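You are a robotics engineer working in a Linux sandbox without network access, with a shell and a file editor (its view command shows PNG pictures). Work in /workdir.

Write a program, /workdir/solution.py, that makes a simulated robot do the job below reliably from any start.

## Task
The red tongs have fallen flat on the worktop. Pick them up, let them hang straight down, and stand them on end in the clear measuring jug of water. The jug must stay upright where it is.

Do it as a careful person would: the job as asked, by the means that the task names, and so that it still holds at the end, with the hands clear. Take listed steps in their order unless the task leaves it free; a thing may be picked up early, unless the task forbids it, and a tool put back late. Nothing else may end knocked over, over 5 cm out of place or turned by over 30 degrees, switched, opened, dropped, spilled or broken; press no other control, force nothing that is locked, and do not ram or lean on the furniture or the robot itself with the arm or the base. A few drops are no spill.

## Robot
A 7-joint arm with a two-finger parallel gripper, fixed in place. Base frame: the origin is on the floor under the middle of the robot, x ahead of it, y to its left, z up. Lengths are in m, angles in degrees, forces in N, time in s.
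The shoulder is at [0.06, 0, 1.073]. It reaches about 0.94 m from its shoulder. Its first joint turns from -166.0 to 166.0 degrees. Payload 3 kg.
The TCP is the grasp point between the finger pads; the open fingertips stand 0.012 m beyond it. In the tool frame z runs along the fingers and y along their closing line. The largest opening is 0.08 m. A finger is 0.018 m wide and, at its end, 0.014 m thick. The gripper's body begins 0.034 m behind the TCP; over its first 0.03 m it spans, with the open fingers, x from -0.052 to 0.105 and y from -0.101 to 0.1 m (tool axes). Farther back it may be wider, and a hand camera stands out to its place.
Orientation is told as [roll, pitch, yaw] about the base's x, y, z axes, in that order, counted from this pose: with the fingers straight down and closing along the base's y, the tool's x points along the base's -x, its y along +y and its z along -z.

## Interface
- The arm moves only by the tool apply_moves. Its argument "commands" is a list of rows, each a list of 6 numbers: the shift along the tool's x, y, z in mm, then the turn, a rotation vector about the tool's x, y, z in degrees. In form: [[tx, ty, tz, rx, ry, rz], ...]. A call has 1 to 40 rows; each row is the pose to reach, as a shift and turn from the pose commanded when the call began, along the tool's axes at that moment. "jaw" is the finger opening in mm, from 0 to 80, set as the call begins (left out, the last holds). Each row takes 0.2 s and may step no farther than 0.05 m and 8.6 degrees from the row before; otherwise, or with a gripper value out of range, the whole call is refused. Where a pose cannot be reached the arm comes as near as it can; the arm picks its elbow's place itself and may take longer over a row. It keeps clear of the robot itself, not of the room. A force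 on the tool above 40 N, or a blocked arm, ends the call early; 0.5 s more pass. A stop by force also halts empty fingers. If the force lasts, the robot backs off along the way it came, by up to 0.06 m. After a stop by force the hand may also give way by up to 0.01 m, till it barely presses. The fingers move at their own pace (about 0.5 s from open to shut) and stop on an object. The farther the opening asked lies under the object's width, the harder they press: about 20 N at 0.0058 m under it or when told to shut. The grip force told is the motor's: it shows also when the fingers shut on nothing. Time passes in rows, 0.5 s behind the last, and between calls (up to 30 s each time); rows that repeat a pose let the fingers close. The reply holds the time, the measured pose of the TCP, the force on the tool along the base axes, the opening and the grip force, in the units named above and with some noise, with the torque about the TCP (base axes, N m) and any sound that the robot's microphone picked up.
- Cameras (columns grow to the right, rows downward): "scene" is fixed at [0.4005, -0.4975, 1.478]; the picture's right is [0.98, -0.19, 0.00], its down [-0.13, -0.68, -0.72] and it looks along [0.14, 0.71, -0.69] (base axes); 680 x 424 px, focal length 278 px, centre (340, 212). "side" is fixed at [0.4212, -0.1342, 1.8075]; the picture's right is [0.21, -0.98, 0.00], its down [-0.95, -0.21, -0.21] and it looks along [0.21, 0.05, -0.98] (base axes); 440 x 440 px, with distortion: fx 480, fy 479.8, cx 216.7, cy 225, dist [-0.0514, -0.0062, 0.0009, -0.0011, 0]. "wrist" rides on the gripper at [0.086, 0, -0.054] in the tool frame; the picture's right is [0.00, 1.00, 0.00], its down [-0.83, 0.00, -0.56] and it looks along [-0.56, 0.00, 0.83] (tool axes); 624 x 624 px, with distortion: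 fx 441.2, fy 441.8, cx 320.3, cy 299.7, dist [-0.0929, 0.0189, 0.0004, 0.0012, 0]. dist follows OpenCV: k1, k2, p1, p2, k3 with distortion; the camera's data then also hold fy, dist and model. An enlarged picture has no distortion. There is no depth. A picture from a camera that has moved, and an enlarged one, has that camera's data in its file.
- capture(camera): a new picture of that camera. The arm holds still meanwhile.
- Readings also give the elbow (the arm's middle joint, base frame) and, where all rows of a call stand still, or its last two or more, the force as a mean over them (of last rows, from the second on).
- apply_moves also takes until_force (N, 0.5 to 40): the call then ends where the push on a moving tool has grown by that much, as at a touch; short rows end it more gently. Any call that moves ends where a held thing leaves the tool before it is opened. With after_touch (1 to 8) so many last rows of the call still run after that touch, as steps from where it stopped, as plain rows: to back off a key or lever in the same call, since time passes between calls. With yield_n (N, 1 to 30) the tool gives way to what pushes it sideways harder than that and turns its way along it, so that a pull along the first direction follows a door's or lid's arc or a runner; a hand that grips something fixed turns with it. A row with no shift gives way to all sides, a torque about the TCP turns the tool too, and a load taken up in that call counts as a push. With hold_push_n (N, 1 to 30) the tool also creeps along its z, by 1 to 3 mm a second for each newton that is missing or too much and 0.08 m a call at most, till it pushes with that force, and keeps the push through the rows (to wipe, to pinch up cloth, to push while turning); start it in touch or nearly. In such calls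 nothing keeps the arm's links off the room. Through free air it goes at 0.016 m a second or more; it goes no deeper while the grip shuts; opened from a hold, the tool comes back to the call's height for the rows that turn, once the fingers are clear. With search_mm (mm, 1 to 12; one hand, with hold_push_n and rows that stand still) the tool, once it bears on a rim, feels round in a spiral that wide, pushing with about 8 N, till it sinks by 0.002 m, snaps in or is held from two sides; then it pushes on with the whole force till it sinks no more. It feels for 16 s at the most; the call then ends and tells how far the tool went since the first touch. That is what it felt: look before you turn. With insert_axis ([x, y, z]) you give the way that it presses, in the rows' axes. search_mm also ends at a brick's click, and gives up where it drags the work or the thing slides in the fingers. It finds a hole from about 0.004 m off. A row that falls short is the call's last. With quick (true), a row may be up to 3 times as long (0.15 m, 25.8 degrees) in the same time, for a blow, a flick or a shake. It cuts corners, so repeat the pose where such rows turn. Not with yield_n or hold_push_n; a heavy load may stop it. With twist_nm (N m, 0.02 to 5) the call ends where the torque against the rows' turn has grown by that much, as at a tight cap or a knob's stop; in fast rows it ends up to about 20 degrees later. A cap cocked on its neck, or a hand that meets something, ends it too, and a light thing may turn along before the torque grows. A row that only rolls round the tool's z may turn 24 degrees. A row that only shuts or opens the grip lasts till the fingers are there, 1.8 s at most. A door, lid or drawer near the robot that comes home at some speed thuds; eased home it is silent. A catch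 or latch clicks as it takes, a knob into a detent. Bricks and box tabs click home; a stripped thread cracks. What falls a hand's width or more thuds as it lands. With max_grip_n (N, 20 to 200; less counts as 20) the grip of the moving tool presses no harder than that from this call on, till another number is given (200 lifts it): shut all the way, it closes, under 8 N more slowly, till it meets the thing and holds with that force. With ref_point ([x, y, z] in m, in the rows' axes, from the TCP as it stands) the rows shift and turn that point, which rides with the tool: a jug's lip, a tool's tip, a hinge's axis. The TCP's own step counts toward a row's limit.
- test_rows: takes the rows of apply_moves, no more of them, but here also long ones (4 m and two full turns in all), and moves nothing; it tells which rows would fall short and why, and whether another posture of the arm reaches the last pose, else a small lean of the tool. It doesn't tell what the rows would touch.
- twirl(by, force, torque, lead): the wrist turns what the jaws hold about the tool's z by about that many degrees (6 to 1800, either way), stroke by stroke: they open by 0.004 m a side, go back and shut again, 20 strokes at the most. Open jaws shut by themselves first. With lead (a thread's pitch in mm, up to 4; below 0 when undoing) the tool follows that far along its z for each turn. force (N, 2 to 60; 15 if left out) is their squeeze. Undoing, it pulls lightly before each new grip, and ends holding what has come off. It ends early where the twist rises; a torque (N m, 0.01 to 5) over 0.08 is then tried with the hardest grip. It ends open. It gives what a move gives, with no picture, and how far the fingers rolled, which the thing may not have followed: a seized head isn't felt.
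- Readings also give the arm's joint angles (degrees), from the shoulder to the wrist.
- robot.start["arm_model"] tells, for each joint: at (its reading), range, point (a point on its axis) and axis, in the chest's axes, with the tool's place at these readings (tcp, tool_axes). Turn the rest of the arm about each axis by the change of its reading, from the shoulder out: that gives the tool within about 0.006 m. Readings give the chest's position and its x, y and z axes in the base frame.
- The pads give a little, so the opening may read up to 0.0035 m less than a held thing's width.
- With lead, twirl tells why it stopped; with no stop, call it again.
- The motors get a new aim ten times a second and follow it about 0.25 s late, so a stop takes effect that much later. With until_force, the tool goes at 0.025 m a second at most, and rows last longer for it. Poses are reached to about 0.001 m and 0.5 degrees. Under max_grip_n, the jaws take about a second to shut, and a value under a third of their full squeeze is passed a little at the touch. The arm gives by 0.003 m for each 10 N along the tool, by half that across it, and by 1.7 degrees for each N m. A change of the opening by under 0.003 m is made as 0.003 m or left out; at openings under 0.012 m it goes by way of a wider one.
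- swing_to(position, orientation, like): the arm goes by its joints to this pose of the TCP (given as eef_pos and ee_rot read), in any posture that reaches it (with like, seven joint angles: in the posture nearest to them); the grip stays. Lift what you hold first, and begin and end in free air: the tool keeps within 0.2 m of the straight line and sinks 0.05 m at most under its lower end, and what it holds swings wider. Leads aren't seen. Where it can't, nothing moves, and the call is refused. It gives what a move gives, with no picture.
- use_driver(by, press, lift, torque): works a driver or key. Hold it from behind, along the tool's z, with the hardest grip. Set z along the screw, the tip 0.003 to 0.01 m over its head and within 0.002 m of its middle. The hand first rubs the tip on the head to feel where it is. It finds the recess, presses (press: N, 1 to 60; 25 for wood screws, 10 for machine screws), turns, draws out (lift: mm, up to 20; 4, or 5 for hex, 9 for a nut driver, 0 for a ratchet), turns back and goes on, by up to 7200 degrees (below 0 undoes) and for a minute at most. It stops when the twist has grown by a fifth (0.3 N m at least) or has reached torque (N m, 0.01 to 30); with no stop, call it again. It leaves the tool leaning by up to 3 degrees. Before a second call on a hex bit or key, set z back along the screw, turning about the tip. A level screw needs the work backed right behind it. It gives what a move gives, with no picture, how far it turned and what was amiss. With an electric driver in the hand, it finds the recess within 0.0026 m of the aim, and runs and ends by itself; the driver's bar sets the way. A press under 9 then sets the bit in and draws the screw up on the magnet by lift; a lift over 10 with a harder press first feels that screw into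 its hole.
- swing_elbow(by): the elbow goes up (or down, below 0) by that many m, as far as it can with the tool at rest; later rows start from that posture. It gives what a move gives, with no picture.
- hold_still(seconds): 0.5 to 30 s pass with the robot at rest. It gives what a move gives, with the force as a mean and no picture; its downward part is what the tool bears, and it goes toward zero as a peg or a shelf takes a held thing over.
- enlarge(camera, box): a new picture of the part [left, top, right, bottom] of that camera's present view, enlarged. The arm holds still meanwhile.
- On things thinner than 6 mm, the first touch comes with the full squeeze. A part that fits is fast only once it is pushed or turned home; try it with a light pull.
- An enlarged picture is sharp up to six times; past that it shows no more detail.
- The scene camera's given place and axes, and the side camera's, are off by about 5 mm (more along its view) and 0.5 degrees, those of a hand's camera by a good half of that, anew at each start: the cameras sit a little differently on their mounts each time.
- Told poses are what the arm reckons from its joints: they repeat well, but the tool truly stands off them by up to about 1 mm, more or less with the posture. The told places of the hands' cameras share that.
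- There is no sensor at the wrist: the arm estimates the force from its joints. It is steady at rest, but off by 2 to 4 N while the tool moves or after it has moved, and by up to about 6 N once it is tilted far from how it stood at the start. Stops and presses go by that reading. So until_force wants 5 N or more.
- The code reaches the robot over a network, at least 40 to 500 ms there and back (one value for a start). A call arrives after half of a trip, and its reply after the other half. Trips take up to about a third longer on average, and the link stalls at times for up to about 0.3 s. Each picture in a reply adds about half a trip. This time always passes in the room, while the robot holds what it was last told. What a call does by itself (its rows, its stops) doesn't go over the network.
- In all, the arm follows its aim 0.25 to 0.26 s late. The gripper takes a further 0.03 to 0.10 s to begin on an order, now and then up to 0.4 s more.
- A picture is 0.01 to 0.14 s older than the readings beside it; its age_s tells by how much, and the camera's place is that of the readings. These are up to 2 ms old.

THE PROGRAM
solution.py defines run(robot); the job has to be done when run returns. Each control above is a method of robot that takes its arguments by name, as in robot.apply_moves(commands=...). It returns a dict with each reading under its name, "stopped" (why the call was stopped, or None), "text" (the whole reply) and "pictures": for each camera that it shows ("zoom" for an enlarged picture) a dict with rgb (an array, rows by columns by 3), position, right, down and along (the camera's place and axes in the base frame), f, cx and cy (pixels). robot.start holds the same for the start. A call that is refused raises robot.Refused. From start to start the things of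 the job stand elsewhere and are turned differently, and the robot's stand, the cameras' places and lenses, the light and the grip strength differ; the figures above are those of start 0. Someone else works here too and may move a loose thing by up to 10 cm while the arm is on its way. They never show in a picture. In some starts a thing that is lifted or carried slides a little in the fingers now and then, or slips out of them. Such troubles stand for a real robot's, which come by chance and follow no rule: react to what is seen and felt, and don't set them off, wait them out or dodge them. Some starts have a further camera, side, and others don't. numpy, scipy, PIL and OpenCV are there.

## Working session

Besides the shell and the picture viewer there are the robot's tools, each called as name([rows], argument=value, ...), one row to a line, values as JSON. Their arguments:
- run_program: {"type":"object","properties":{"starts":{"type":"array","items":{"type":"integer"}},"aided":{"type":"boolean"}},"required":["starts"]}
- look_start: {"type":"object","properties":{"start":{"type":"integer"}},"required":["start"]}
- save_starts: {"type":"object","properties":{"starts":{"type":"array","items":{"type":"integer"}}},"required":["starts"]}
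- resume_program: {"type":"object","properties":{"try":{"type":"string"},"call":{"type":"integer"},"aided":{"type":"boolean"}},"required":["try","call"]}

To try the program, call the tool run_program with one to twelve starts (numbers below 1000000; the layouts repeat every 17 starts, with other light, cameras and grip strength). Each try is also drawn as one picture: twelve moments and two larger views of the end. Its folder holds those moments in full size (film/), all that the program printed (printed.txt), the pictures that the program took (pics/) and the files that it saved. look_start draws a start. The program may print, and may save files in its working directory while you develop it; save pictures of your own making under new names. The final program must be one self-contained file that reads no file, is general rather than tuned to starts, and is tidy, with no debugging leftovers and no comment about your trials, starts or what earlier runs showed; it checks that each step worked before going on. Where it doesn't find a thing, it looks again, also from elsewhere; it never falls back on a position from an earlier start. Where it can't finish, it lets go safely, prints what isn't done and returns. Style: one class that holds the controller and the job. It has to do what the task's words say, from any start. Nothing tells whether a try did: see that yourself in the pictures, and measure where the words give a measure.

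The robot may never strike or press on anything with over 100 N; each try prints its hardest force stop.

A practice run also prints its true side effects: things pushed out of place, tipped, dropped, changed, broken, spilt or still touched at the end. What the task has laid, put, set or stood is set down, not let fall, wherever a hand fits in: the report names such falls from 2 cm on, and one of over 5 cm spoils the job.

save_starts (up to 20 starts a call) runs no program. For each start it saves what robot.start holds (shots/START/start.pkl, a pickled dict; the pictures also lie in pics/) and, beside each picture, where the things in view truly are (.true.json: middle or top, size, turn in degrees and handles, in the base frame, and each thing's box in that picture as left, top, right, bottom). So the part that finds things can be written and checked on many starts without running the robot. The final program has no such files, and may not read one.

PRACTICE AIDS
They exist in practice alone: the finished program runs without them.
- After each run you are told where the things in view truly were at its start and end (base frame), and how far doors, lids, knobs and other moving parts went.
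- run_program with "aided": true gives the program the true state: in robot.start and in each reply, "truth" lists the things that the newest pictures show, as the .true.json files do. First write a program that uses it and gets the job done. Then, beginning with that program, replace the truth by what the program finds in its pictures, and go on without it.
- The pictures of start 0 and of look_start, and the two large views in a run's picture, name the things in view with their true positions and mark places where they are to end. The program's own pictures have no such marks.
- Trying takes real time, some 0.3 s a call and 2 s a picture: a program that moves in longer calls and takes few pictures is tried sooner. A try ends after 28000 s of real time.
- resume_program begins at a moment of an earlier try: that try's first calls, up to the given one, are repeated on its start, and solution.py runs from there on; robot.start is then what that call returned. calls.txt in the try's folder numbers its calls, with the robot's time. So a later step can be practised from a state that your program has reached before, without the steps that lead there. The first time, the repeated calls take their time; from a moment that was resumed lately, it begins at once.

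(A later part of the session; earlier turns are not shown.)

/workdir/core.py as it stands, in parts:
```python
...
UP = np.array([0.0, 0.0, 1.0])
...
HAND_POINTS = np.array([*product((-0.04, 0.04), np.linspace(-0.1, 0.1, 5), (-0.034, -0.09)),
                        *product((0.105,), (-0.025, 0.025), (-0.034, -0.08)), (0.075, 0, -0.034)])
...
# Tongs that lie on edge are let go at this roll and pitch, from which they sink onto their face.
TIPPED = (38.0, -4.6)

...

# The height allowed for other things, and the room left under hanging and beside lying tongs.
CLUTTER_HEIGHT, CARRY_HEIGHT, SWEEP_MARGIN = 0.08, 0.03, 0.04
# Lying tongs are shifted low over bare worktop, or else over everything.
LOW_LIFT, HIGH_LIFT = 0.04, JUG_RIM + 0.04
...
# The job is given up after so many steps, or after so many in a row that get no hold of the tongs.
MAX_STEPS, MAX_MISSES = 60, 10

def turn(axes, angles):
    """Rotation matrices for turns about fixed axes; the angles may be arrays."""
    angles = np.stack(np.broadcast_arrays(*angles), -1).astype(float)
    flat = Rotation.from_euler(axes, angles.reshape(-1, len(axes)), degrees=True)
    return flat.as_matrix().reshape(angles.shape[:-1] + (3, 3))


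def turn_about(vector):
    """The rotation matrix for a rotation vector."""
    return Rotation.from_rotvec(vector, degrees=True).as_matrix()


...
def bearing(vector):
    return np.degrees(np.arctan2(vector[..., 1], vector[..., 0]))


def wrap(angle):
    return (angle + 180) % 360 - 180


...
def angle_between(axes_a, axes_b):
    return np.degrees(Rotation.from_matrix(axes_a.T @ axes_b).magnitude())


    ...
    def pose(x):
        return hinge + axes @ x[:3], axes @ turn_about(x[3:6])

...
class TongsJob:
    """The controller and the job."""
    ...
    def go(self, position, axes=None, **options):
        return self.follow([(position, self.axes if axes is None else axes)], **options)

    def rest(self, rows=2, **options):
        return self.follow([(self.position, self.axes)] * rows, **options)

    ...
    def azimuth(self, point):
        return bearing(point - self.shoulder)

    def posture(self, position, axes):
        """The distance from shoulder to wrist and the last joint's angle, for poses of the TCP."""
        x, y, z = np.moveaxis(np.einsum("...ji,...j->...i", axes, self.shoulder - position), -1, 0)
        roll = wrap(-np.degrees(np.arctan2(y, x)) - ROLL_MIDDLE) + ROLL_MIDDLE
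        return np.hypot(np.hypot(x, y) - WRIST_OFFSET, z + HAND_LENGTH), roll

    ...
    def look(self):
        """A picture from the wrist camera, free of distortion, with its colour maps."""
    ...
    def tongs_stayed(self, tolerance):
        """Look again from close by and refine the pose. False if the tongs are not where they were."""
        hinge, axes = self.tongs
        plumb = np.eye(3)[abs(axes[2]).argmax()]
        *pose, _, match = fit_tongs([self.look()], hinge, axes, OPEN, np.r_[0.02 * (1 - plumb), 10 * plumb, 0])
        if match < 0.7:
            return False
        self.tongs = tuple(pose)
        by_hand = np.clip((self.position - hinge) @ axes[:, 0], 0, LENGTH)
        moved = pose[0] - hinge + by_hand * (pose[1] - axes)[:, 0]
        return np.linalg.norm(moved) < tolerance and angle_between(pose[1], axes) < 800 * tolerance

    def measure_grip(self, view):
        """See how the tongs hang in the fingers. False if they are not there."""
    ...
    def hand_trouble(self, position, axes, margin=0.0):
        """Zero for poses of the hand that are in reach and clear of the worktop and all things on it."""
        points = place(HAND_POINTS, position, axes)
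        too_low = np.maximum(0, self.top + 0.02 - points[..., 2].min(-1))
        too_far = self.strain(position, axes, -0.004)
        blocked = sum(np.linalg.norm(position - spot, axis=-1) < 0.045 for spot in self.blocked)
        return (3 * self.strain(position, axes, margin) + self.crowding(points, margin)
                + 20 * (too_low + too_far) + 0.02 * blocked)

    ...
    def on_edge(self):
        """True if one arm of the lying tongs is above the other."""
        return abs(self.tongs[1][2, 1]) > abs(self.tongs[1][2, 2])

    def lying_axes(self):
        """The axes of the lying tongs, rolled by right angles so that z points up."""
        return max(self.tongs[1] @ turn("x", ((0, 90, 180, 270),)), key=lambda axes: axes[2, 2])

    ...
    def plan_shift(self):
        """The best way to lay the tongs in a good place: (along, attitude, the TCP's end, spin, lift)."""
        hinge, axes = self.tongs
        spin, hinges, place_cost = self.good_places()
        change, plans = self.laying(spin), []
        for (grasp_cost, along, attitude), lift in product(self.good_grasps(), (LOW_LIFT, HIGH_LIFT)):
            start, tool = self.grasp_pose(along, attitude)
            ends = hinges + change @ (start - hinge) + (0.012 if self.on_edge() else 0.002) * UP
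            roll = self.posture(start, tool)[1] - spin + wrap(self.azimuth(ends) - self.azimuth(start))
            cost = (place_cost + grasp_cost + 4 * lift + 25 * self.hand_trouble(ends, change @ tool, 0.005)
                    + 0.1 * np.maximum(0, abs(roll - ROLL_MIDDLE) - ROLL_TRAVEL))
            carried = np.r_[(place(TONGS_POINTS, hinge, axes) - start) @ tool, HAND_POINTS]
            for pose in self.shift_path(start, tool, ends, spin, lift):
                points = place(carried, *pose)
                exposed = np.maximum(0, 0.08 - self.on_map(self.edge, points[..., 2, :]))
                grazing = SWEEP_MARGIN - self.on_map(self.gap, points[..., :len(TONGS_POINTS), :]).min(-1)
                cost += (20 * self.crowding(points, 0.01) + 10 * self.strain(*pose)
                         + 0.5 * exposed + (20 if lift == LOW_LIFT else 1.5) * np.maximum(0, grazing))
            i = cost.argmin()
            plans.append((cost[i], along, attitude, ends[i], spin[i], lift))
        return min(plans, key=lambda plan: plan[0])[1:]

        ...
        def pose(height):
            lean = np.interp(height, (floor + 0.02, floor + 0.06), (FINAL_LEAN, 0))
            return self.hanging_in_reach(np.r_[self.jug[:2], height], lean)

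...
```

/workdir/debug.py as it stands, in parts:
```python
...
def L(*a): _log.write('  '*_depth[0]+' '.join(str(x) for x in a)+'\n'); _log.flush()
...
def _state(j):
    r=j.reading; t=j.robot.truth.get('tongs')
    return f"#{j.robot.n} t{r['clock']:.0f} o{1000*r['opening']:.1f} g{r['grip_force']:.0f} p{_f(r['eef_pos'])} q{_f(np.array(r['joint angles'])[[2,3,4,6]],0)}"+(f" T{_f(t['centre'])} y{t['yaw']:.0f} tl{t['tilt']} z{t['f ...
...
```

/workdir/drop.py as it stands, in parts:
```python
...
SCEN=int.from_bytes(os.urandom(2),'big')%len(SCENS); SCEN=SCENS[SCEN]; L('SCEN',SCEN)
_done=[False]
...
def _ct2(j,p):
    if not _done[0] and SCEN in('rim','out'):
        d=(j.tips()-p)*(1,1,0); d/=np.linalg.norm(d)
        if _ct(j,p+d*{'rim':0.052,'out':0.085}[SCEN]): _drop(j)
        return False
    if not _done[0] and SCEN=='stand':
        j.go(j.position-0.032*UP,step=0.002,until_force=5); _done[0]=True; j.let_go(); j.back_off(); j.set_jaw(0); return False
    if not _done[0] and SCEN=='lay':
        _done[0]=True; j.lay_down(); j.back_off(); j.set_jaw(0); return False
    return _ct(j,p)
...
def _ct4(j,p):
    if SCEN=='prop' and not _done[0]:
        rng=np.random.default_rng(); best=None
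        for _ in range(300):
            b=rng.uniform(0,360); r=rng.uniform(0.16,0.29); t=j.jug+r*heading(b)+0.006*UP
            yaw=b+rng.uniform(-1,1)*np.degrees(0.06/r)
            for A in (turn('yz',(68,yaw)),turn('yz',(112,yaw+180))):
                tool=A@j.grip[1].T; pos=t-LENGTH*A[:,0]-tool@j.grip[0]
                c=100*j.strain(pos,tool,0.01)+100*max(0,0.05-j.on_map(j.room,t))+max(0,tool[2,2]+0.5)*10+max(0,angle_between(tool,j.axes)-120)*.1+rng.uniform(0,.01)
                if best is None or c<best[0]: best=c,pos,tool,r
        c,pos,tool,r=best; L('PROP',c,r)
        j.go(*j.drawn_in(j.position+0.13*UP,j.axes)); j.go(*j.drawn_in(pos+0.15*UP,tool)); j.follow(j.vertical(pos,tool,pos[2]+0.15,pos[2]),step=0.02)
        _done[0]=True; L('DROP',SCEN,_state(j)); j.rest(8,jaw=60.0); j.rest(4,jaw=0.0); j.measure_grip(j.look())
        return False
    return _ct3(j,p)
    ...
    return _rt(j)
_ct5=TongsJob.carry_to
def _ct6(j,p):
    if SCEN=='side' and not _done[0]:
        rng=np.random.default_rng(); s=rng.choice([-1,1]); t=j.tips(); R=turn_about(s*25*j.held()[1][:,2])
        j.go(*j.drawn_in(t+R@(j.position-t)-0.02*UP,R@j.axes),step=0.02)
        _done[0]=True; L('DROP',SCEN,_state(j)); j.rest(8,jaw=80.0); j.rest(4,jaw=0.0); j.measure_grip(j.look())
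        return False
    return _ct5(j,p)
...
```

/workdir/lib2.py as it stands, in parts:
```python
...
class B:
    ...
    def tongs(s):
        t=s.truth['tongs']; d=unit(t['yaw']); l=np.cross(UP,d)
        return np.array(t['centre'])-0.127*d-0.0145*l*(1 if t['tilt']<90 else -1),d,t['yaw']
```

run_program(starts=[312,313,314,315,316,317,318,319,320,321,322,323], aided=true)

```text
start 312: the program ran to its end; ended at 342 s after 213 calls; force stops 0; side effects: tongs on the floor; tongs was dropped, not set down; picture: runs/063_start312/film.png
truly, at the start (base frame, m): tongs middle [0.726, 0.074, 0.915], turned -156.0 degrees
truly, at the end (base frame, m): tongs middle [0.337, 0.114, 0.008], turned -173.0 degrees
truly, parts that move: kitchen scale tare button slides from 0 (shut) to 2 (open) mm: -0 at the start, -0 to -0 on the way, -0 at the end; dial turns from 0 (shut) to 355 (open) degrees: 0 at the start, 0 to 0 on the way, 0 at the end
The tongs slipped out of the fingers; I look for them again.
The tongs slipped out of the fingers; I look for them again.
Not done: I can't see the tongs or the jug.

start 313: the program ran to its end; ended at 329 s after 191 calls; force stops 0; side effects: none; picture: runs/063_start313/film.png
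truly, at the start (base frame, m): tongs middle [0.725, 0.27, 0.915], turned -89.0 degrees; measuring jug top [0.755, -0.276, 0.904], turned -124.0 degrees
truly, at the end (base frame, m): tongs middle [0.749, -0.288, 1.039], turned -100.0 degrees; measuring jug middle [0.748, -0.288, 0.972], turned -126.0 degrees
truly, parts that move: top pan unit pan drawer slides from 0 (shut) to 475 (open) mm: 0 at the start, 0 to 0 on the way, 0 at the end; kitchen scale tare button slides from 0 (shut) to 2 (open) mm: -0 at the start, -0 to -0 on the way, -0 at the end
The tongs slipped out of the fingers; I look for them again.
The tongs slipped out of the fingers; I look for them again.
The tongs slipped out of the fingers; I look for them again.
Done: the tongs stand in the jug.

start 314: the program ran to its end; ended at 378 s after 192 calls; force stops 0; side effects: none; picture: runs/063_start314/film.png
truly, at the start (base frame, m): tongs middle [0.717, 0.23, 0.915], turned -177.0 degrees; measuring jug top [0.889, -0.268, 0.904], turned 83.0 degrees
truly, at the end (base frame, m): tongs middle [0.883, -0.283, 1.039], turned -111.0 degrees; measuring jug top [0.889, -0.268, 0.904], turned 84.0 degrees; measuring jug middle [0.89, -0.254, 0.972], turned 84.0 degrees; kitchen scale middle [0.84, -0.52, 0.909], turned -86.0 degrees; kitchen scale tare button middle [0.758, -0.581, 0.919], slid to -0.0 (shut 0.0, open 0.002)
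truly, parts that move: kitchen scale tare button slides from 0 (shut) to 2 (open) mm: -0 at the start, -0 to -0 on the way, -0 at the end
Done: the tongs stand in the jug.

start 315: the program ran to its end; ended at 354 s after 182 calls; force stops 0; side effects: none; picture: runs/063_start315/film.png
truly, at the start (base frame, m): tongs middle [0.796, 0.291, 0.915], turned -75.0 degrees
truly, at the end (base frame, m): tongs middle [0.776, -0.14, 1.039], turned -101.0 degrees; measuring jug middle [0.78, -0.14, 0.972], turned -88.0 degrees
truly, parts that move: kitchen scale tare button slides from 0 (shut) to 2 (open) mm: -0 at the start, -0 to -0 on the way, -0 at the end
Done: the tongs stand in the jug.

start 316: the program ran to its end; ended at 321 s after 205 calls; force stops 0; side effects: none; picture: runs/063_start316/film.png
truly, at the start (base frame, m): tongs middle [0.269, 0.476, 0.915], turned -80.0 degrees; kitchen scale tare button middle [0.664, 0.055, 0.919], slid to -0.0 (shut 0.0, open 0.002); kitchen scale middle [0.679, 0.156, 0.909], turned -41.0 degrees; measuring jug middle [0.593, 0.45, 0.972], turned -127.0 degrees
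truly, at the end (base frame, m): tongs middle [0.613, 0.449, 1.039], turned -40.0 degrees; lid middle [0.848, 0.41, 1.167], turned -25.0 degrees; measuring jug middle [0.593, 0.452, 0.972], turned -127.0 degrees; sunflower oil bottle middle [0.848, 0.41, 1.036], turned -25.0 degrees; kitchen scale middle [0.681, 0.152, 0.909], turned -38.0 degrees
truly, parts that move: kitchen scale tare button slides from 0 (shut) to 2 (open) mm: -0 at the start, -0 to -0 on the way, -0 at the end; dial turns from 0 (shut) to 355 (open) degrees: 0 at the start, 0 to 0 on the way, 0 at the end
The tongs slipped out of the fingers; I look for them again.
The tongs slipped out of the fingers; I look for them again.
Done: the tongs stand in the jug.

start 317: the program ran to its end; ended at 135 s after 93 calls; force stops 0; side effects: none; picture: runs/063_start317/film.png
truly, at the start (base frame, m): tongs middle [0.665, 0.122, 0.915], turned 135.0 degrees; measuring jug middle [0.62, -0.183, 0.972], turned 42.0 degrees; kitchen scale tare button middle [0.658, -0.481, 0.919], slid to -0.0 (shut 0.0, open 0.002)
truly, at the end (base frame, m): tongs middle [0.592, -0.202, 1.039], turned -101.0 degrees; measuring jug middle [0.62, -0.183, 0.972], turned 42.0 degrees
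truly, parts that move: kitchen scale tare button slides from 0 (shut) to 2 (open) mm: -0 at the start, -0 to -0 on the way, -0 at the end
Done: the tongs stand in the jug.

start 318: the program ran to its end; ended at 205 s after 116 calls; force stops 0; side effects: none; picture: runs/063_start318/film.png
truly, at the start (base frame, m): tongs middle [0.663, 0.109, 0.915], turned 117.0 degrees; measuring jug top [0.813, -0.202, 0.904], turned -141.0 degrees; measuring jug middle [0.802, -0.211, 0.972], turned -141.0 degrees
truly, at the end (base frame, m): tongs middle [0.803, -0.22, 1.039], turned -90.0 degrees; measuring jug top [0.813, -0.202, 0.904], turned -141.0 degrees; measuring jug middle [0.802, -0.211, 0.972], turned -141.0 degrees; kitchen scale tare button middle [0.758, -0.481, 0.919], slid to -0.0 (shut 0.0, open 0.002); kitchen scale middle [0.84, -0.42, 0.909], turned -86.0 degrees
truly, parts that move: kitchen scale tare button slides from 0 (shut) to 2 (open) mm: -0 at the start, -0 to -0 on the way, -0 at the end; right middle cupboard door turns from 0 (shut) to 108 (open) degrees: 0 at the start, 0 to 0 on the way, 0 at the end; top pan unit pan drawer slides from 0 (shut) to 475 (open) mm: 0 at the start, 0 to 0 on the way, 0 at the end
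Done: the tongs stand in the jug.

start 319: the program ran to its end; ended at 308 s after 162 calls; force stops 0; side effects: none; picture: runs/063_start319/film.png
truly, at the start (base frame, m): tongs middle [0.635, 0.29, 0.913], turned -46.0 degrees
truly, at the end (base frame, m): tongs middle [0.639, -0.238, 1.039], turned -102.0 degrees; measuring jug middle [0.652, -0.216, 0.972], turned 103.0 degrees
truly, parts that move: kitchen scale tare button slides from 0 (shut) to 2 (open) mm: -0 at the start, -0 to -0 on the way, -0 at the end; right middle cupboard door turns from 0 (shut) to 108 (open) degrees: 0 at the start, 0 to 0 on the way, 0 at the end
Done: the tongs stand in the jug.

start 320: the program ran to its end; ended at 393 s after 223 calls; force stops 0; side effects: none; picture: runs/063_start320/film.png
truly, at the start (base frame, m): tongs middle [0.789, 0.249, 0.915], turned -62.0 degrees
truly, at the end (base frame, m): tongs middle [0.687, 0.165, 0.908], turned 170.0 degrees; measuring jug top [0.905, -0.124, 0.904], turned 15.0 degrees
Not done: the tongs don't stand in the jug.

start 321: the program ran to its end; ended at 325 s after 210 calls; force stops 0; side effects: none; picture: runs/063_start321/film.png
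truly, at the start (base frame, m): tongs middle [0.704, 0.28, 0.915], turned -86.0 degrees
truly, at the end (base frame, m): tongs middle [0.634, -0.279, 1.039], turned -123.0 degrees; measuring jug middle [0.653, -0.276, 0.972], turned -15.0 degrees
truly, parts that move: kitchen scale tare button slides from 0 (shut) to 2 (open) mm: -0 at the start, -0 to -0 on the way, -0 at the end
The tongs slipped out of the fingers; I look for them again.
Done: the tongs stand in the jug.

start 322: the program ran to its end; ended at 241 s after 143 calls; force stops 0; side effects: none; picture: runs/063_start322/film.png
truly, at the start (base frame, m): tongs middle [0.621, 0.422, 0.915], turned -87.0 degrees; measuring jug middle [0.686, 0.149, 0.972], turned 75.0 degrees
truly, at the end (base frame, m): tongs middle [0.682, 0.121, 1.039], turned -81.0 degrees; measuring jug middle [0.686, 0.149, 0.972], turned 75.0 degrees
truly, parts that move: kitchen scale tare button slides from 0 (shut) to 2 (open) mm: -0 at the start, -0 to -0 on the way, -0 at the end; left middle cupboard door turns from 0 (shut) to 108 (open) degrees: 0 at the start, 0 to 0 on the way, 0 at the end; top pan unit pan drawer slides from 0 (shut) to 475 (open) mm: 0 at the start, 0 to 0 on the way, 0 at the end
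Done: the tongs stand in the jug.

start 323: the program ran to its end; ended at 697 s after 409 calls; force stops 0; side effects: none; picture: runs/063_start323/film.png
truly, at the start (base frame, m): tongs middle [0.751, 0.059, 0.915], turned 71.0 degrees; measuring jug middle [0.632, -0.286, 0.972], turned 5.0 degrees
truly, at the end (base frame, m): tongs middle [0.788, -0.035, 0.915], turned 137.0 degrees
truly, parts that move: kitchen scale tare button slides from 0 (shut) to 2 (open) mm: -0 at the start, -0 to -0 on the way, -0 at the end; top pan unit pan drawer slides from 0 (shut) to 475 (open) mm: 0 at the start, 0 to 0 on the way, 0 at the end; right middle cupboard door turns from 0 (shut) to 108 (open) degrees: 0 at the start, 0 to 0 on the way, 0 at the end
The tongs slipped out of the fingers; I look for them again.
The tongs slipped out of the fingers; I look for them again.
The tongs slipped out of the fingers; I look for them again.
The tongs slipped out of the fingers; I look for them again.
The tongs slipped out of the fingers; I look for them again.
The tongs slipped out of the fingers; I look for them again.
The tongs slipped out of the fingers; I look for them again.
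Not done: the tongs don't stand in the jug.
```

```bash
cd /workdir; cp core_v6.py solution.py; python sm.py 063 | cut -c1-520; for s in $(seq 312 323); do echo "== $s $(grep -h 'SCEN\|ACROSS\|PROP' runs/063_start$s/log.txt | tr -s ' ' | tr '\n' ' ' | cut -c1-60)"; awk '/DROP/{f=1} f&&/^find_tongs/{print; exit}' runs/063_start$s/log.txt | sed 's/#.*T\[/ T[/' ; done; for r in 063_start312 063_start320 063_start323; do echo == $r; grep "plan_shift\|STOP\|JUG\|^shift\|SHORT\|^find\|stayed False\|DROP" runs/$r/log.txt | grep -v " 5$" | sed 's/the force on the tool changed by as much as was asked; the commanded pos//; s/the commanded pose is now the measured on//' | cut -c1-200 | head -34; done
```

```text
312 surveyT shift#48 !!STOP73(left) raiseF#73 raiseT#103 !!SHORT112 !!SHORT113 measureF#117 standF#117 !!SHORT118 find_toF#126 find_toF#154 surveyF surveyF !!SHORT211 surveyF | hang ['0.4'] tl 0 seen None
313 surveyT !!STOP46(left) shift#46 !!STOP72(left) shift#72 shift#101 !!STOP130(left) shift#130 raiseT#161 standT#178 | hang ['0.1'] tl 0 seen 0
314 surveyT shift#52 raiseT#81 over_juF#97 over_juF#100 !!STOP104(force) lower_iF#104 over_juF#107 over_juF#110 over_juF#113 over_juF#116 over_juF#119 over_juF#122 over_juF#125 over_juF#128 standF#128 lay_d#132 raiseT#162 standT#179 | hang ['0.2', '0.1'] tl 0 seen 0
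315 surveyT shift#49 !!JUG shift#78 reach_dF#96 raiseF#96 shift#123 raiseT#152 standT#169 | hang ['0.0'] tl 0 seen 0
316 surveyT shift#48 raiseT#77 measureF#91 standF#91 shift#120 !!STOP145(left) raiseF#145 raiseT#175 standT#192 | hang ['0.4', '0.4'] tl 0 seen 0
317 surveyT raiseT#57 standT#80 | hang ['0.2'] tl 0 seen 0
318 surveyT shift#51 raiseT#81 standT#103 | hang ['0.3'] tl 0 seen 1
319 surveyT shift#47 reach_dF#65 raiseF#65 shift#92 raiseT#121 over_juF#136 over_juF#139 standT#149 | hang ['0.3'] tl 0 seen 0
320 surveyT reach_dF#43 shift#43 shift#72 !!JUG shift#99 reach_dF#120 shift#120 reach_dF#139 shift#139 reach_dF#158 shift#158 reach_dF#177 shift#177 reach_dF#196 shift#196 reach_dF#215 shift#215 | hang [] tl 0 seen 84
321 surveyT shift#55 raiseT#85 measureF#97 standF#97 shift#124 shift#151 raiseT#180 standT#197 | hang ['0.3', '0.2'] tl 0 seen 0
322 surveyT shift#55 shift#84 raiseT#113 standT#130 | hang ['0.3'] tl 0 seen 0
323 surveyT shift#47 !!STOP73(left) raiseF#73 raiseT#104 !!STOP106(left) bring_nF#106 standF#106 !!STOP132(left) raiseF#132 !!STOP158(left) raiseF#158 raiseT#188 measureF#202 standF#202 !!STOP220(force) reach_dF#220 shift#220 !!STOP237(force) reach_dF#237 shift#237 !!STOP254(force) reach_dF#254 shift#254 shift#282 shift#309 raiseT#338 !!STOP339(left) bring_nF#339 standF#339 shift#367 raiseT#396 !!STOP398(left) bring_nF#398 standF#398 | hang ['0.4'] tl 90 seen 86
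== 312 SCEN prop  PROP 1.651831983695562e-06 0.22498890976376137 
find_tongs False None  T[0.337 0.114 0.008] y-173 tl90 z-0.028
== 313 SCEN across  ACROSS 0.2  ACROSS 0.02  ACROSS 0.2 
find_tongs True h[0.6971 -0.0858 0.9174] e1[0.19 -0.70 0.69] e3z0.72 yaw-74.9  T[0.734 -0.170 1.006] y-75 tl45 z0.899
== 314 SCEN side 
find_tongs True h[0.7300 0.1624 0.9154] e1[-0.18 0.98 0.00] e3z1.00 yaw100.2  T[0.693 0.285 0.915] y100 tl0 z0.9
== 315 SCEN across  ACROSS 0.2 
find_tongs True h[0.7661 0.0885 0.9157] e1[0.04 -0.73 0.69] e3z0.72 yaw-86.7  T[0.786 -0.006 1.003] y-87 tl44 z0.897
== 316 SCEN prop  PROP 8.784386759003727e-05 0.26151756091413836 
find_tongs True h[0.6105 0.3891 0.9161] e1[-0.27 -0.96 0.04] e3z0.97 yaw-105.8  T[0.589 0.264 0.925] y-106 tl18 z0.9
== 317 SCEN side 
find_tongs True h[0.5969 -0.1888 1.1644] e1[-0.00 0.00 -1.00] e3z-0.00 yaw109.8  T[0.592 -0.202 1.039] y-101 tl90 z0.904
== 318 SCEN side 
find_tongs True h[0.8068 -0.2062 1.1664] e1[-0.00 0.01 -1.00] e3z0.00 yaw91.4  T[0.803 -0.220 1.039] y-90 tl90 z0.904
== 319 SCEN side 
find_tongs True h[0.6467 -0.2243 1.1649] e1[0.00 0.00 -1.00] e3z-0.00 yaw24.6  T[0.639 -0.238 1.039] y-102 tl90 z0.904
== 320 SCEN across  ACROSS 0.02  ACROSS 0.2 
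find_tongs True h[0.7408 -0.0561 0.9177] e1[0.85 -0.11 0.51] e3z0.01 yaw-7.3  T[0.855 -0.072 0.970] y-7 tl91 z0.879
== 321 SCEN side 
find_tongs True h[0.7540 -0.2724 0.9138] e1[-0.21 0.97 0.10] e3z-0.07 yaw102.0  T[0.728 -0.148 0.908] y102 tl90 z0.872
== 322 SCEN across  ACROSS 0.02 
find_tongs True h[0.6564 0.1041 1.0805] e1[-0.31 -0.70 -0.64] e3z0.77 yaw-114.0  T[0.630 0.010 0.999] y-114 tl40 z0.9
== 323 SCEN prop  PROP 9.009610740847718e-06 0.18668022456056382 
find_tongs True h[0.6453 -0.2857 1.0901] e1[0.65 -0.35 -0.68] e3z0.73 yaw-28.2  T[0.720 -0.343 1.003] y-28 tl137 z0.9
== 063_start312
  plan_shift  along0.08 edgeFalse tz-1.00 to[0.790 0.058 0.917] spin-80 lift0.04 #30 t47 o80.0 g0 p[0.654 -0.013 1.288] q[-17 113 -6 -176] T[0.726 0.074 0.915] y-156 tl0 z0.9
shift_tongs None  #48 t83 o61.8 g0 p[0.789 0.057 0.917] q[3 80 -3 -118] T[0.750 0.087 0.915] y125 tl0 z0.9
find_tongs True h[0.8359 -0.0074 0.9156] e1[-0.58 0.82 0.00] e3z1.00 yaw125.2 #57 t95 o61.8 g0 p[0.668 0.178 1.288] q[4 105 0 -180] T[0.750 0.087 0.915] y125 tl0 z0.9
  !!STOP 73 apply_moves stopped in row 12: the held thing left the tool;  [0.790 0.058 1.081] F [0.3 -0.6 -0.7] o 0.0176 None
find_tongs True h[0.8391 -0.0147 0.9157] e1[-0.54 0.84 0.01] e3z1.00 yaw122.8 #83 t133 o56.4 g0 p[0.668 0.177 1.288] q[2 105 -0 -180] T[0.758 0.083 0.915] y123 tl0 z0.9
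  !!SHORT [0.700 -0.106 1.286] #112 t180 o16.8 g21 p[0.726 -0.090 1.293] q[150 70 -86 -209] T[0.733 -0.070 1.173] y101 tl100 z1.036 [-45.3, 94.2, 149.7, 69.7, -85.8, 110.2, -208.6] ['out of reach, app
  !!SHORT [0.700 -0.106 1.136] #113 t182 o16.8 g22 p[0.726 -0.090 1.293] q[150 70 -86 -209] T[0.733 -0.070 1.173] y101 tl100 z1.036 [-45.3, 94.2, 149.7, 69.7, -85.8, 110.2, -208.6] ['out of reach, app
  DROP prop #113 t182 o16.8 g22 p[0.726 -0.090 1.293] q[150 70 -86 -209] T[0.733 -0.070 1.173] y101 tl100 z1.036
  !!SHORT [0.705 -0.134 1.343] #118 t188 o0.0 g18 p[0.724 -0.094 1.298] q[154 69 -89 -209] T[0.337 0.114 0.008] y-173 tl90 z-0.028 [-43.0, 94.9, 153.7, 69.0, -89.4, 112.9, -208.7] ['out of reach, appr
find_tongs False None #126 t200 o55.8 g0 p[0.654 0.039 1.288] q[7 113 2 -181] T[0.337 0.114 0.008] y-173 tl90 z-0.028
  !!SHORT [-0.288 0.386 1.288] #211 t340 o79.8 g0 p[-0.195 0.443 1.286] q[-34 125 -30 -159] T[0.337 0.114 0.008] y-173 tl90 z-0.028 [163.3, -33.8, -33.8, 125.2, -29.9, 52.1, -159.0] ["out of reach, ap
== 063_start320
  plan_shift  along0.18 edgeFalse tz-1.00 to[0.704 -0.193 1.069] spin-99 lift0.185 #34 t55 o80.0 g0 p[0.655 0.320 1.288] q[28 96 -2 -179] T[0.789 0.249 0.915] y-62 tl0 z0.9
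    tongs_stayed False h[0.7175 0.3548 0.9149] e1[0.47 -0.88 0.01] e3z1.00 yaw-62.2 #43 t71 o80.0 g0 p[0.801 0.196 0.973] q[1 56 -2 -102] T[0.818 0.337 0.915] y-60 tl0 z0.9
shift_tongs None  #43 t71 o80.0 g0 p[0.801 0.196 0.973] q[1 56 -2 -102] T[0.818 0.337 0.915] y-60 tl0 z0.9
find_tongs True h[0.7431 0.4418 0.9142] e1[0.50 -0.87 0.01] e3z1.00 yaw-60.2 #52 t84 o80.0 g0 p[0.655 0.319 1.288] q[13 96 -1 -180] T[0.818 0.337 0.915] y-60 tl0 z0.9
  plan_shift  along0.05 edgeFalse tz-0.98 to[0.756 -0.015 1.075] spin19 lift0.185 #52 t84 o80.0 g0 p[0.655 0.319 1.288] q[13 96 -1 -180] T[0.818 0.337 0.915] y-60 tl0 z0.9
shift_tongs None  #72 t132 o55.7 g0 p[0.754 -0.014 1.073] q[-24 90 21 28] T[0.855 -0.072 0.970] y-7 tl91 z0.879
DROP across #72 t132 o55.7 g0 p[0.754 -0.014 1.073] q[-24 90 21 28] T[0.855 -0.072 0.970] y-7 tl91 z0.879
find_tongs True h[0.7408 -0.0561 0.9177] e1[0.85 -0.11 0.51] e3z0.01 yaw-7.3 #81 t146 o55.7 g0 p[0.711 -0.159 1.288] q[-10 97 1 -180] T[0.855 -0.072 0.970] y-7 tl91 z0.879
  plan_shift  along0.22 edgeTrue tz-1.00 to[0.609 0.222 0.969] spin-180 lift0.04 #81 t146 o55.7 g0 p[0.711 -0.159 1.288] q[-10 97 1 -180] T[0.855 -0.072 0.970] y-7 tl91 z0.879
  !!JUG moved [0.914, -0.143, 0.972] [0.92, -0.12, 0.972] 0
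shift_tongs None  #99 t183 o78.4 g0 p[0.609 0.221 0.971] q[-46 94 -4 32] T[0.687 0.165 0.909] y170 tl91 z0.871
find_tongs True h[0.8140 0.1446 0.9145] e1[-0.98 0.17 0.10] e3z0.00 yaw170.3 #109 t199 o78.4 g0 p[0.646 0.075 1.288] q[-15 113 -6 -176] T[0.687 0.165 0.908] y170 tl90 z0.872
  plan_shift  along0.18 edgeTrue tz-1.00 to[0.671 0.144 0.963] spin-60 lift0.04 #109 t199 o78.4 g0 p[0.646 0.075 1.288] q[-15 113 -6 -176] T[0.687 0.165 0.908] y170 tl90 z0.872
    tongs_stayed False h[0.8229 0.1438 0.9137] e1[-0.98 0.16 0.10] e3z0.00 yaw170.6 #120 t220 o78.4 g0 p[0.641 0.172 0.958] q[-8 109 6 -158] T[0.687 0.165 0.908] y170 tl90 z0.872
shift_tongs None  #120 t220 o78.4 g0 p[0.641 0.172 0.958] q[-8 109 6 -158] T[0.687 0.165 0.908] y170 tl90 z0.872
find_tongs True h[0.8140 0.1445 0.9144] e1[-0.98 0.17 0.10] e3z0.01 yaw170.3 #128 t230 o78.4 g0 p[0.643 0.052 1.287] q[-14 115 -5 -177] T[0.687 0.165 0.908] y170 tl90 z0.872
  plan_shift  along0.18 edgeTrue tz-1.00 to[0.674 0.207 0.963] spin-20 lift0.04 #128 t230 o78.4 g0 p[0.643 0.052 1.287] q[-14 115 -5 -177] T[0.687 0.165 0.908] y170 tl90 z0.872
    tongs_stayed False h[0.8232 0.1434 0.9135] e1[-0.98 0.16 0.10] e3z0.01 yaw170.5 #139 t253 o78.4 g0 p[0.641 0.173 0.957] q[-9 109 7 -159] T[0.687 0.165 0.908] y170 tl90 z0.872
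shift_tongs None  #139 t253 o78.4 g0 p[0.641 0.173 0.957] q[-9 109 7 -159] T[0.687 0.165 0.908] y170 tl90 z0.872
find_tongs True h[0.8141 0.1447 0.9142] e1[-0.98 0.17 0.09] e3z0.01 yaw170.3 #147 t263 o78.4 g0 p[0.643 0.051 1.288] q[-14 115 -6 -176] T[0.687 0.165 0.908] y170 tl90 z0.872
  plan_shift  along0.18 edgeTrue tz-1.00 to[0.674 0.207 0.963] spin-20 lift0.04 #147 t263 o78.4 g0 p[0.643 0.051 1.288] q[-14 115 -6 -176] T[0.687 0.165 0.908] y170 tl90 z0.872
    tongs_stayed False h[0.8227 0.1437 0.9134] e1[-0.98 0.16 0.09] e3z0.01 yaw170.5 #158 t286 o78.4 g0 p[0.640 0.173 0.956] q[-9 109 6 -158] T[0.687 0.165 0.908] y170 tl90 z0.872
shift_tongs None  #158 t286 o78.4 g0 p[0.640 0.173 0.956] q[-9 109 6 -158] T[0.687 0.165 0.908] y170 tl90 z0.872
find_tongs True h[0.8139 0.1445 0.9127] e1[-0.98 0.17 0.10] e3z0.01 yaw170.3 #166 t296 o78.4 g0 p[0.642 0.052 1.288] q[-14 114 -6 -176] T[0.687 0.165 0.908] y170 tl90 z0.872
  plan_shift  along0.18 edgeTrue tz-1.00 to[0.674 0.207 0.963] spin-20 lift0.04 #166 t296 o78.4 g0 p[0.642 0.052 1.288] q[-14 114 -6 -176] T[0.687 0.165 0.908] y170 tl90 z0.872
    tongs_stayed False h[0.8239 0.1436 0.9117] e1[-0.98 0.16 0.10] e3z0.01 yaw170.6 #177 t318 o78.4 g0 p[0.640 0.173 0.957] q[-6 109 6 -158] T[0.687 0.165 0.908] y170 tl90 z0.872
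shift_tongs None  #177 t318 o78.4 g0 p[0.640 0.173 0.957] q[-6 109 6 -158] T[0.687 0.165 0.908] y170 tl90 z0.872
find_tongs True h[0.8140 0.1445 0.9115] e1[-0.98 0.17 0.11] e3z0.01 yaw170.3 #185 t328 o78.4 g0 p[0.644 0.052 1.288] q[-11 114 -5 -177] T[0.687 0.165 0.908] y170 tl90 z0.872
  plan_shift  along0.18 edgeTrue tz-1.00 to[0.692 0.042 0.963] spin-80 lift0.04 #185 t328 o78.4 g0 p[0.644 0.052 1.288] q[-11 114 -5 -177] T[0.687 0.165 0.908] y170 tl90 z0.872
    tongs_stayed False h[0.8238 0.1439 0.9104] e1[-0.98 0.16 0.11] e3z0.01 yaw170.6 #196 t351 o78.4 g0 p[0.641 0.173 0.957] q[-7 108 6 -158] T[0.687 0.165 0.908] y170 tl90 z0.872
shift_tongs None  #196 t351 o78.4 g0 p[0.641 0.173 0.957] q[-7 108 6 -158] T[0.687 0.165 0.908] y170 tl90 z0.872
find_tongs True h[0.8140 0.1444 0.9132] e1[-0.98 0.17 0.10] e3z0.01 yaw170.3 #204 t360 o78.4 g0 p[0.644 0.052 1.288] q[-13 114 -5 -177] T[0.687 0.165 0.908] y170 tl90 z0.872
  plan_shift  along0.18 edgeTrue tz-1.00 to[0.674 0.207 0.963] spin-20 lift0.04 #204 t360 o78.4 g0 p[0.644 0.052 1.288] q[-13 114 -5 -177] T[0.687 0.165 0.908] y170 tl90 z0.872
    tongs_stayed False h[0.8235 0.1435 0.9122] e1[-0.98 0.16 0.10] e3z0.01 yaw170.5 #215 t382 o78.4 g0 p[0.640 0.173 0.957] q[-5 109 5 -157] T[0.687 0.165 0.908] y170 tl90 z0.872
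== 063_start323
  plan_shift  along0.08 edgeFalse tz-1.00 to[0.763 0.009 0.918] spin20 lift0.04 #29 t46 o79.9 g0 p[0.682 -0.057 1.288] q[-22 107 -5 -178] T[0.751 0.059 0.915] y71 tl0 z0.9
shift_tongs None  #47 t84 o62.4 g0 p[0.763 0.010 0.918] q[4 89 -3 -88] T[0.748 0.055 0.915] y91 tl0 z0.9
find_tongs True h[0.7640 -0.0717 0.9141] e1[-0.01 1.00 0.02] e3z1.00 yaw90.7 #57 t99 o62.4 g0 p[0.669 0.140 1.288] q[-13 107 -2 -178] T[0.748 0.055 0.915] y91 tl0 z0.9
  !!STOP 73 apply_moves stopped in row 7: the held thing left the tool; e [0.762 -0.036 1.004] F [2.1 0.3 0.2] o 0.0173 None
find_tongs True h[0.7649 -0.0746 0.9141] e1[-0.01 1.00 0.01] e3z1.00 yaw90.5 #84 t141 o56.2 g0 p[0.668 0.143 1.288] q[-13 107 -3 -178] T[0.749 0.052 0.915] y90 tl0 z0.9
    !!STOP 106 apply_moves stopped in row 5: the held thing left the tool; e [0.771 0.018 1.144] F [0.3 0.2 0.6] o 0.0 None
find_tongs True h[0.7949 -0.1240 0.9138] e1[-0.20 0.98 0.02] e3z1.00 yaw101.7 #116 t190 o55.7 g0 p[0.657 0.156 1.289] q[-5 108 -1 -179] T[0.755 -0.003 0.915] y102 tl0 z0.9
  !!STOP 132 apply_moves stopped in row 7: the held thing left the tool; e [0.788 -0.089 1.005] F [0.1 0.4 -1.3] o 0.018 None
find_tongs True h[0.7960 -0.1257 0.9152] e1[-0.20 0.98 0.01] e3z1.00 yaw101.5 #142 t229 o55.9 g0 p[0.682 0.095 1.288] q[13 106 2 -182] T[0.757 -0.005 0.915] y101 tl0 z0.9
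  !!STOP 158 apply_moves stopped in row 8: the held thing left the tool; e [0.788 -0.088 1.020] F [0.5 -0.2 -2.4] o 0.0175 None
find_tongs True h[0.7954 -0.1295 0.9143] e1[-0.18 0.98 0.02] e3z1.00 yaw100.2 #168 t270 o55.4 g0 p[0.685 0.092 1.288] q[14 106 3 -182] T[0.759 -0.008 0.915] y100 tl0 z0.9
  DROP prop #198 t320 o15.4 g37 p[0.696 -0.346 1.136] q[-2 113 -10 -167] T[0.730 -0.364 1.032] y-11 tl111 z0.899
find_tongs True h[0.6453 -0.2857 1.0901] e1[0.65 -0.35 -0.68] e3z0.73 yaw-28.2 #211 t337 o55.9 g0 p[0.600 -0.416 1.287] q[-7 95 1 -181] T[0.720 -0.343 1.003] y-28 tl137 z0.9
  plan_shift  along0.08 edgeFalse tz-0.81 to[0.678 0.034 0.920] spin-180 lift0.185 #211 t337 o55.9 g0 p[0.600 -0.416 1.287] q[-7 95 1 -181] T[0.720 -0.343 1.003] y-28 tl137 z0.9
    !!STOP 220 apply_moves stopped in row 3:  [0.700 -0.314 1.047] F [1.9 -0.2 -0.2] o 0.0619 9
shift_tongs None  #220 t360 o61.9 g0 p[0.700 -0.314 1.047] q[-0 66 1 -179] T[0.720 -0.343 1.003] y-28 tl137 z0.9
find_tongs True h[0.6454 -0.2855 1.0905] e1[0.65 -0.35 -0.68] e3z0.73 yaw-28.2 #228 t370 o61.9 g0 p[0.598 -0.379 1.289] q[-5 100 -1 -179] T[0.720 -0.343 1.003] y-28 tl137 z0.9
  plan_shift  along0.08 edgeFalse tz-0.81 to[0.678 0.034 0.920] spin-180 lift0.185 #228 t370 o61.9 g0 p[0.598 -0.379 1.289] q[-5 100 -1 -179] T[0.720 -0.343 1.003] y-28 tl137 z0.9
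    !!STOP 237 apply_moves stopped in row 3:  [0.699 -0.315 1.047] F [-0.7 0.3 0.2] o 0.0619 9
shift_tongs None  #237 t393 o61.9 g0 p[0.699 -0.315 1.047] q[0 66 0 -178] T[0.720 -0.343 1.003] y-28 tl137 z0.9
find_tongs True h[0.6450 -0.2858 1.0901] e1[0.65 -0.34 -0.68] e3z0.73 yaw-28.1 #245 t403 o61.9 g0 p[0.598 -0.381 1.288] q[-5 100 -0 -180] T[0.720 -0.343 1.003] y-28 tl137 z0.9
  plan_shift  along0.08 edgeFalse tz-0.81 to[0.678 0.034 0.920] spin-180 lift0.185 #245 t403 o61.9 g0 p[0.598 -0.381 1.288] q[-5 100 -0 -180] T[0.720 -0.343 1.003] y-28 tl137 z0.9
    !!STOP 254 apply_moves stopped in row 3:  [0.698 -0.314 1.048] F [-0.4 1.3 1.2] o 0.0619 9
shift_tongs None  #254 t426 o61.9 g0 p[0.698 -0.314 1.048] q[0 67 0 -178] T[0.720 -0.343 1.003] y-28 tl137 z0.9
find_tongs True h[0.6449 -0.2860 1.0900] e1[0.65 -0.34 -0.68] e3z0.73 yaw-28.0 #262 t435 o61.9 g0 p[0.597 -0.382 1.288] q[-4 100 0 -180] T[0.720 -0.343 1.003] y-28 tl137 z0.9
  plan_shift  along0.02 edgeFalse tz-0.91 to[0.731 0.026 0.920] spin-180 lift0.185 #262 t435 o61.9 g0 p[0.597 -0.382 1.288] q[-4 100 0 -180] T[0.720 -0.343 1.003] y-28 tl137 z0.9
shift_tongs None  #282 t487 o56.2 g0 p[0.729 0.025 0.920] q[-11 71 18 21] T[0.639 0.086 0.915] y154 tl180 z0.9
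find_tongs True h[0.7454 0.0180 0.9174] e1[-0.90 0.44 -0.00] e3z1.00 yaw153.9 #291 t501 o56.2 g0 p[0.546 0.141 1.288] q[-5 127 -4 -178] T[0.639 0.086 0.915] y154 tl180 z0.9
  plan_shift  along0.08 edgeFalse tz-1.00 to[0.680 0.031 0.917] spin-60 lift0.04 #291 t501 o56.2 g0 p[0.546 0.141 1.288] q[-5 127 -4 -178] T[0.639 0.086 0.915] y154 tl180 z0.9
shift_tongs None  #309 t537 o62.6 g0 p[0.680 0.030 0.917] q[-2 111 1 -92] T[0.691 0.079 0.915] y95 tl180 z0.9
find_tongs True h[0.6876 -0.0485 0.9149] e1[-0.09 1.00 0.01] e3z1.00 yaw95.1 #318 t549 o62.6 g0 p[0.581 0.145 1.288] q[-1 122 -0 -180] T[0.691 0.079 0.915] y95 tl180 z0.9
    !!STOP 339 apply_moves stopped in row 2: the held thing left the tool; e [0.676 0.085 1.144] F [0.2 0.5 -1.8] o 0.0 None
find_tongs True h[0.6598 -0.0834 0.9130] e1[0.04 1.00 0.02] e3z1.00 yaw87.8 #349 t597 o56.2 g0 p[0.569 0.202 1.288] q[-2 121 -1 -180] T[0.679 0.043 0.915] y88 tl180 z0.9
  plan_shift  along0.08 edgeFalse tz-1.00 to[0.689 0.017 0.921] spin10 lift0.04 #349 t597 o56.2 g0 p[0.569 0.202 1.288] q[-2 121 -1 -180] T[0.679 0.043 0.915] y88 tl180 z0.9
```

```bash
cd /workdir; grep "plan_shift\|^shift" runs/063_start321/log.txt | cut -c1-200; python - <<'E'
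import re
s=open('core.py').read()
def rep(a,b):
    global s
    assert s.count(a)==1,(s.count(a),a); s=s.replace(a,b)
rep("TIPPED = (38.0, -4.6)","TIPPED = (42.0, -4.6)")
rep('''            ends = hinges + change @ (start - hinge) + (0.012 if self.on_edge() else 0.002) * UP
''','''            ends = hinges + change @ (start - hinge) + 0.002 * UP
            ends[:, 2] = np.maximum(ends[:, 2], self.top + HAND_ROOM - (HAND_POINTS @ (change[0] @ tool)[2]).min())
''')
rep("too_low = np.maximum(0, self.top + 0.02 - ","too_low = np.maximum(0, self.top + HAND_ROOM - ")
rep('''# The height allowed for other things, and the room left under hanging and beside lying tongs.
CLUTTER_HEIGHT, CARRY_HEIGHT, SWEEP_MARGIN = 0.08, 0.03, 0.04
''','''# The height allowed for other things, and the room left under the hand, under hanging and beside lying tongs.
CLUTTER_HEIGHT, HAND_ROOM, CARRY_HEIGHT, SWEEP_MARGIN = 0.08, 0.018, 0.03, 0.04
''')
rep("0.02 * blocked","0.05 * blocked")
rep('''        moved = pose[0] - hinge + by_hand * (pose[1] - axes)[:, 0]
        return np.linalg.norm(moved) < tolerance and''','''        moved = (pose[0] - hinge + by_hand * (pose[1] - axes)[:, 0]) @ axes * (0.5, 1, 1)
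        return np.linalg.norm(moved) < tolerance and''')
open('core.py','w').write(s)
d=open('drop.py').read()
d=d.replace("if not _done[0] and SCEN in('rim','out'):","if not _done[0] and SCEN in('rim','out'):")
d=d.replace("max(0,angle_between(tool,j.axes)-120)*.1","max(0,angle_between(tool,j.axes)-120)*.1+max(0,-185-(j.posture(j.position,j.axes)[1]-wrap(bearing(tool[:,1])-bearing(j.axes[:,1]))+wrap(j.azimuth(pos)-j.azimuth(j.position))))*.1")
d=d.replace("if SCEN=='side' and not _done[0]:","if SCEN=='side' and not _done[0] and not _twice[0]:").replace("_ct5=TongsJob.carry_to","_ct5=TongsJob.carry_to; _twice=[False]")
d=d.replace("j.rest(8,jaw=80.0); j.rest(4,jaw=0.0); j.measure_grip(j.look())","j.rest(4,jaw=80.0); j.go(j.position-0.05*j.axes[:,2]); j.rest(4,jaw=0.0); j.measure_grip(j.look())")
d+='''
_lay=TongsJob.laying
def _lay2(j,spin,part=1.0):
    if SCEN=='onedge' and not _done[0]:
        A=j.lying_axes(); ready=turn('xyz',(62,-5,bearing(A[:,0])))
        return turn('z',(part*spin,))@turn_about(part*Rotation.from_matrix(ready@A.T).as_rotvec(True))
    return _lay(j,spin,part)
TongsJob.laying=_lay2
_sw3=TongsJob.swing_trouble
def _sw4(j,*a):
    return _sw3(j,*a)+(1 if SCEN=='onedge' and not _done[0] and len(a)==2 else 0)
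TongsJob.swing_trouble=_sw4
_st5=TongsJob.shift_tongs
def _st6(j):
    s=j.slack; _st5(j)
    if SCEN=='onedge' and j.slack>s and not _done[0]: _done[0]=True; L('DROP',SCEN,_state(j))
TongsJob.shift_tongs=_st6
'''
open('drop.py','w').write(d)
E
awk 'length>120' core.py; (sed 's/^MAX_STEPS, MAX_MISSES = 60, 10/MAX_STEPS, MAX_MISSES = 20, 6/' core.py; cat debug.py) > solution.py
```

```text
  plan_shift  along0.08 edgeFalse tz-1.00 to[0.679 0.248 0.917] spin-170 lift0.04 #36 t52 o80.0 g0 p[0.649 0.163 1.289] q[-22 110 -6 -176] T[0.704 0.280 0.915] y-86 tl0 z0.9
shift_tongs None  #55 t90 o61.7 g0 p[0.679 0.249 0.918] q[-26 99 18 87] T[0.654 0.288 0.915] y105 tl0 z0.9
  plan_shift  along0.22 edgeTrue tz-1.00 to[0.698 0.049 0.969] spin30 lift0.04 #106 t161 o56.4 g0 p[0.642 -0.061 1.289] q[6 115 2 -181] T[0.728 -0.148 0.908] y102 tl90 z0.872
shift_tongs None  #124 t199 o78.4 g0 p[0.699 0.050 0.969] q[5 61 -19 58] T[0.744 -0.038 0.917] y131 tl35 z0.883
  plan_shift  along0.08 edgeFalse tz-0.96 to[0.773 -0.056 0.926] spin0 lift0.04 #133 t212 o78.4 g0 p[0.657 -0.127 1.287] q[-22 110 -6 -176] T[0.752 -0.030 0.915] y129 tl0 z0.9
shift_tongs None  #151 t245 o61.7 g0 p[0.773 -0.056 0.926] q[1 102 -2 -131] T[0.738 -0.022 0.915] y122 tl0 z0.9
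```

resume_program(try="063_start320", call=109, aided=true)

```text
start 320: the program ran to its end; ended at 463 s after 163 calls; force stops 0; side effects: none; picture: runs/064_start320/film.png
truly, at the start (base frame, m): tongs middle [0.789, 0.249, 0.915], turned -62.0 degrees
truly, at the end (base frame, m): tongs middle [0.903, -0.144, 1.039], turned -106.0 degrees; measuring jug top [0.905, -0.124, 0.904], turned 15.0 degrees; measuring jug middle [0.919, -0.121, 0.972], turned 15.0 degrees
truly, parts that move: right middle cupboard door turns from 0 (shut) to 108 (open) degrees: 0 at the start, 0 to 0 on the way, 0 at the end
The tongs slipped out of the fingers; I look for them again.
Done: the tongs stand in the jug.
```

resume_program(try="063_start320", call=81, aided=true)

```text
start 320: the program ran to its end; ended at 387 s after 138 calls; force stops 0; side effects: none; picture: runs/065_start320/film.png
truly, at the start (base frame, m): tongs middle [0.789, 0.249, 0.915], turned -62.0 degrees
truly, at the end (base frame, m): tongs middle [0.899, -0.164, 1.039], turned -115.0 degrees; measuring jug top [0.899, -0.147, 0.904], turned 14.0 degrees; measuring jug middle [0.914, -0.144, 0.972], turned 14.0 degrees; kitchen scale middle [0.84, -0.47, 0.909], turned -86.0 degrees
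truly, parts that move: top pan unit pan drawer slides from 0 (shut) to 475 (open) mm: 0 at the start, 0 to 0 on the way, 0 at the end; right middle cupboard door turns from 0 (shut) to 108 (open) degrees: 0 at the start, 0 to 0 on the way, 0 at the end
Done: the tongs stand in the jug.
```

resume_program(try="057_start306", call=84, aided=true)

```text
start 306: the program ran to its end; ended at 563 s after 197 calls; force stops 0; side effects: none; picture: runs/066_start306/film.png
truly, at the start (base frame, m): tongs middle [0.751, 0.059, 0.915], turned 71.0 degrees; measuring jug middle [0.632, -0.286, 0.972], turned 5.0 degrees
truly, at the end (base frame, m): tongs middle [0.612, -0.297, 1.039], turned -113.0 degrees; measuring jug middle [0.632, -0.285, 0.972], turned 5.0 degrees
truly, parts that move: kitchen scale tare button slides from 0 (shut) to 2 (open) mm: -0 at the start, -0 to -0 on the way, -0 at the end; top pan unit pan drawer slides from 0 (shut) to 475 (open) mm: 0 at the start, 0 to 0 on the way, 0 at the end; right middle cupboard door turns from 0 (shut) to 108 (open) degrees: 0 at the start, 0 to 0 on the way, 0 at the end
The tongs slipped out of the fingers; I look for them again.
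The tongs slipped out of the fingers; I look for them again.
Done: the tongs stand in the jug.
```

resume_program(try="057_start308", call=100, aided=true)

```text
start 308: the program ran to its end; ended at 370 s after 105 calls; force stops 0; side effects: none; picture: runs/067_start308/film.png
truly, at the start (base frame, m): tongs middle [0.642, 0.253, 0.915], turned -45.0 degrees; measuring jug middle [0.685, -0.151, 0.972], turned 154.0 degrees
truly, at the end (base frame, m): tongs middle [0.689, -0.141, 1.039], turned 58.0 degrees; measuring jug middle [0.685, -0.151, 0.972], turned 154.0 degrees
truly, parts that move: kitchen scale tare button slides from 0 (shut) to 2 (open) mm: -0 at the start, -0 to -0 on the way, -0 at the end; right middle cupboard door turns from 0 (shut) to 108 (open) degrees: 0 at the start, 0 to 0 on the way, 0 at the end
Done: the tongs stand in the jug.
```

resume_program(try="057_start309", call=76, aided=true)

```text
start 309: the program ran to its end; ended at 379 s after 134 calls; force stops 0; side effects: none; picture: runs/068_start309/film.png
truly, at the start (base frame, m): tongs middle [0.757, 0.138, 0.915], turned 91.0 degrees
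truly, at the end (base frame, m): tongs middle [0.697, -0.125, 1.039], turned 71.0 degrees; measuring jug middle [0.698, -0.153, 0.972], turned -125.0 degrees
truly, parts that move: kitchen scale tare button slides from 0 (shut) to 2 (open) mm: -0 at the start, -0 to -0 on the way, -0 at the end; top pan unit pan drawer slides from 0 (shut) to 475 (open) mm: 0 at the start, 0 to 0 on the way, 0 at the end; right middle cupboard door turns from 0 (shut) to 108 (open) degrees: 0 at the start, 0 to 0 on the way, 0 at the end
Done: the tongs stand in the jug.
```

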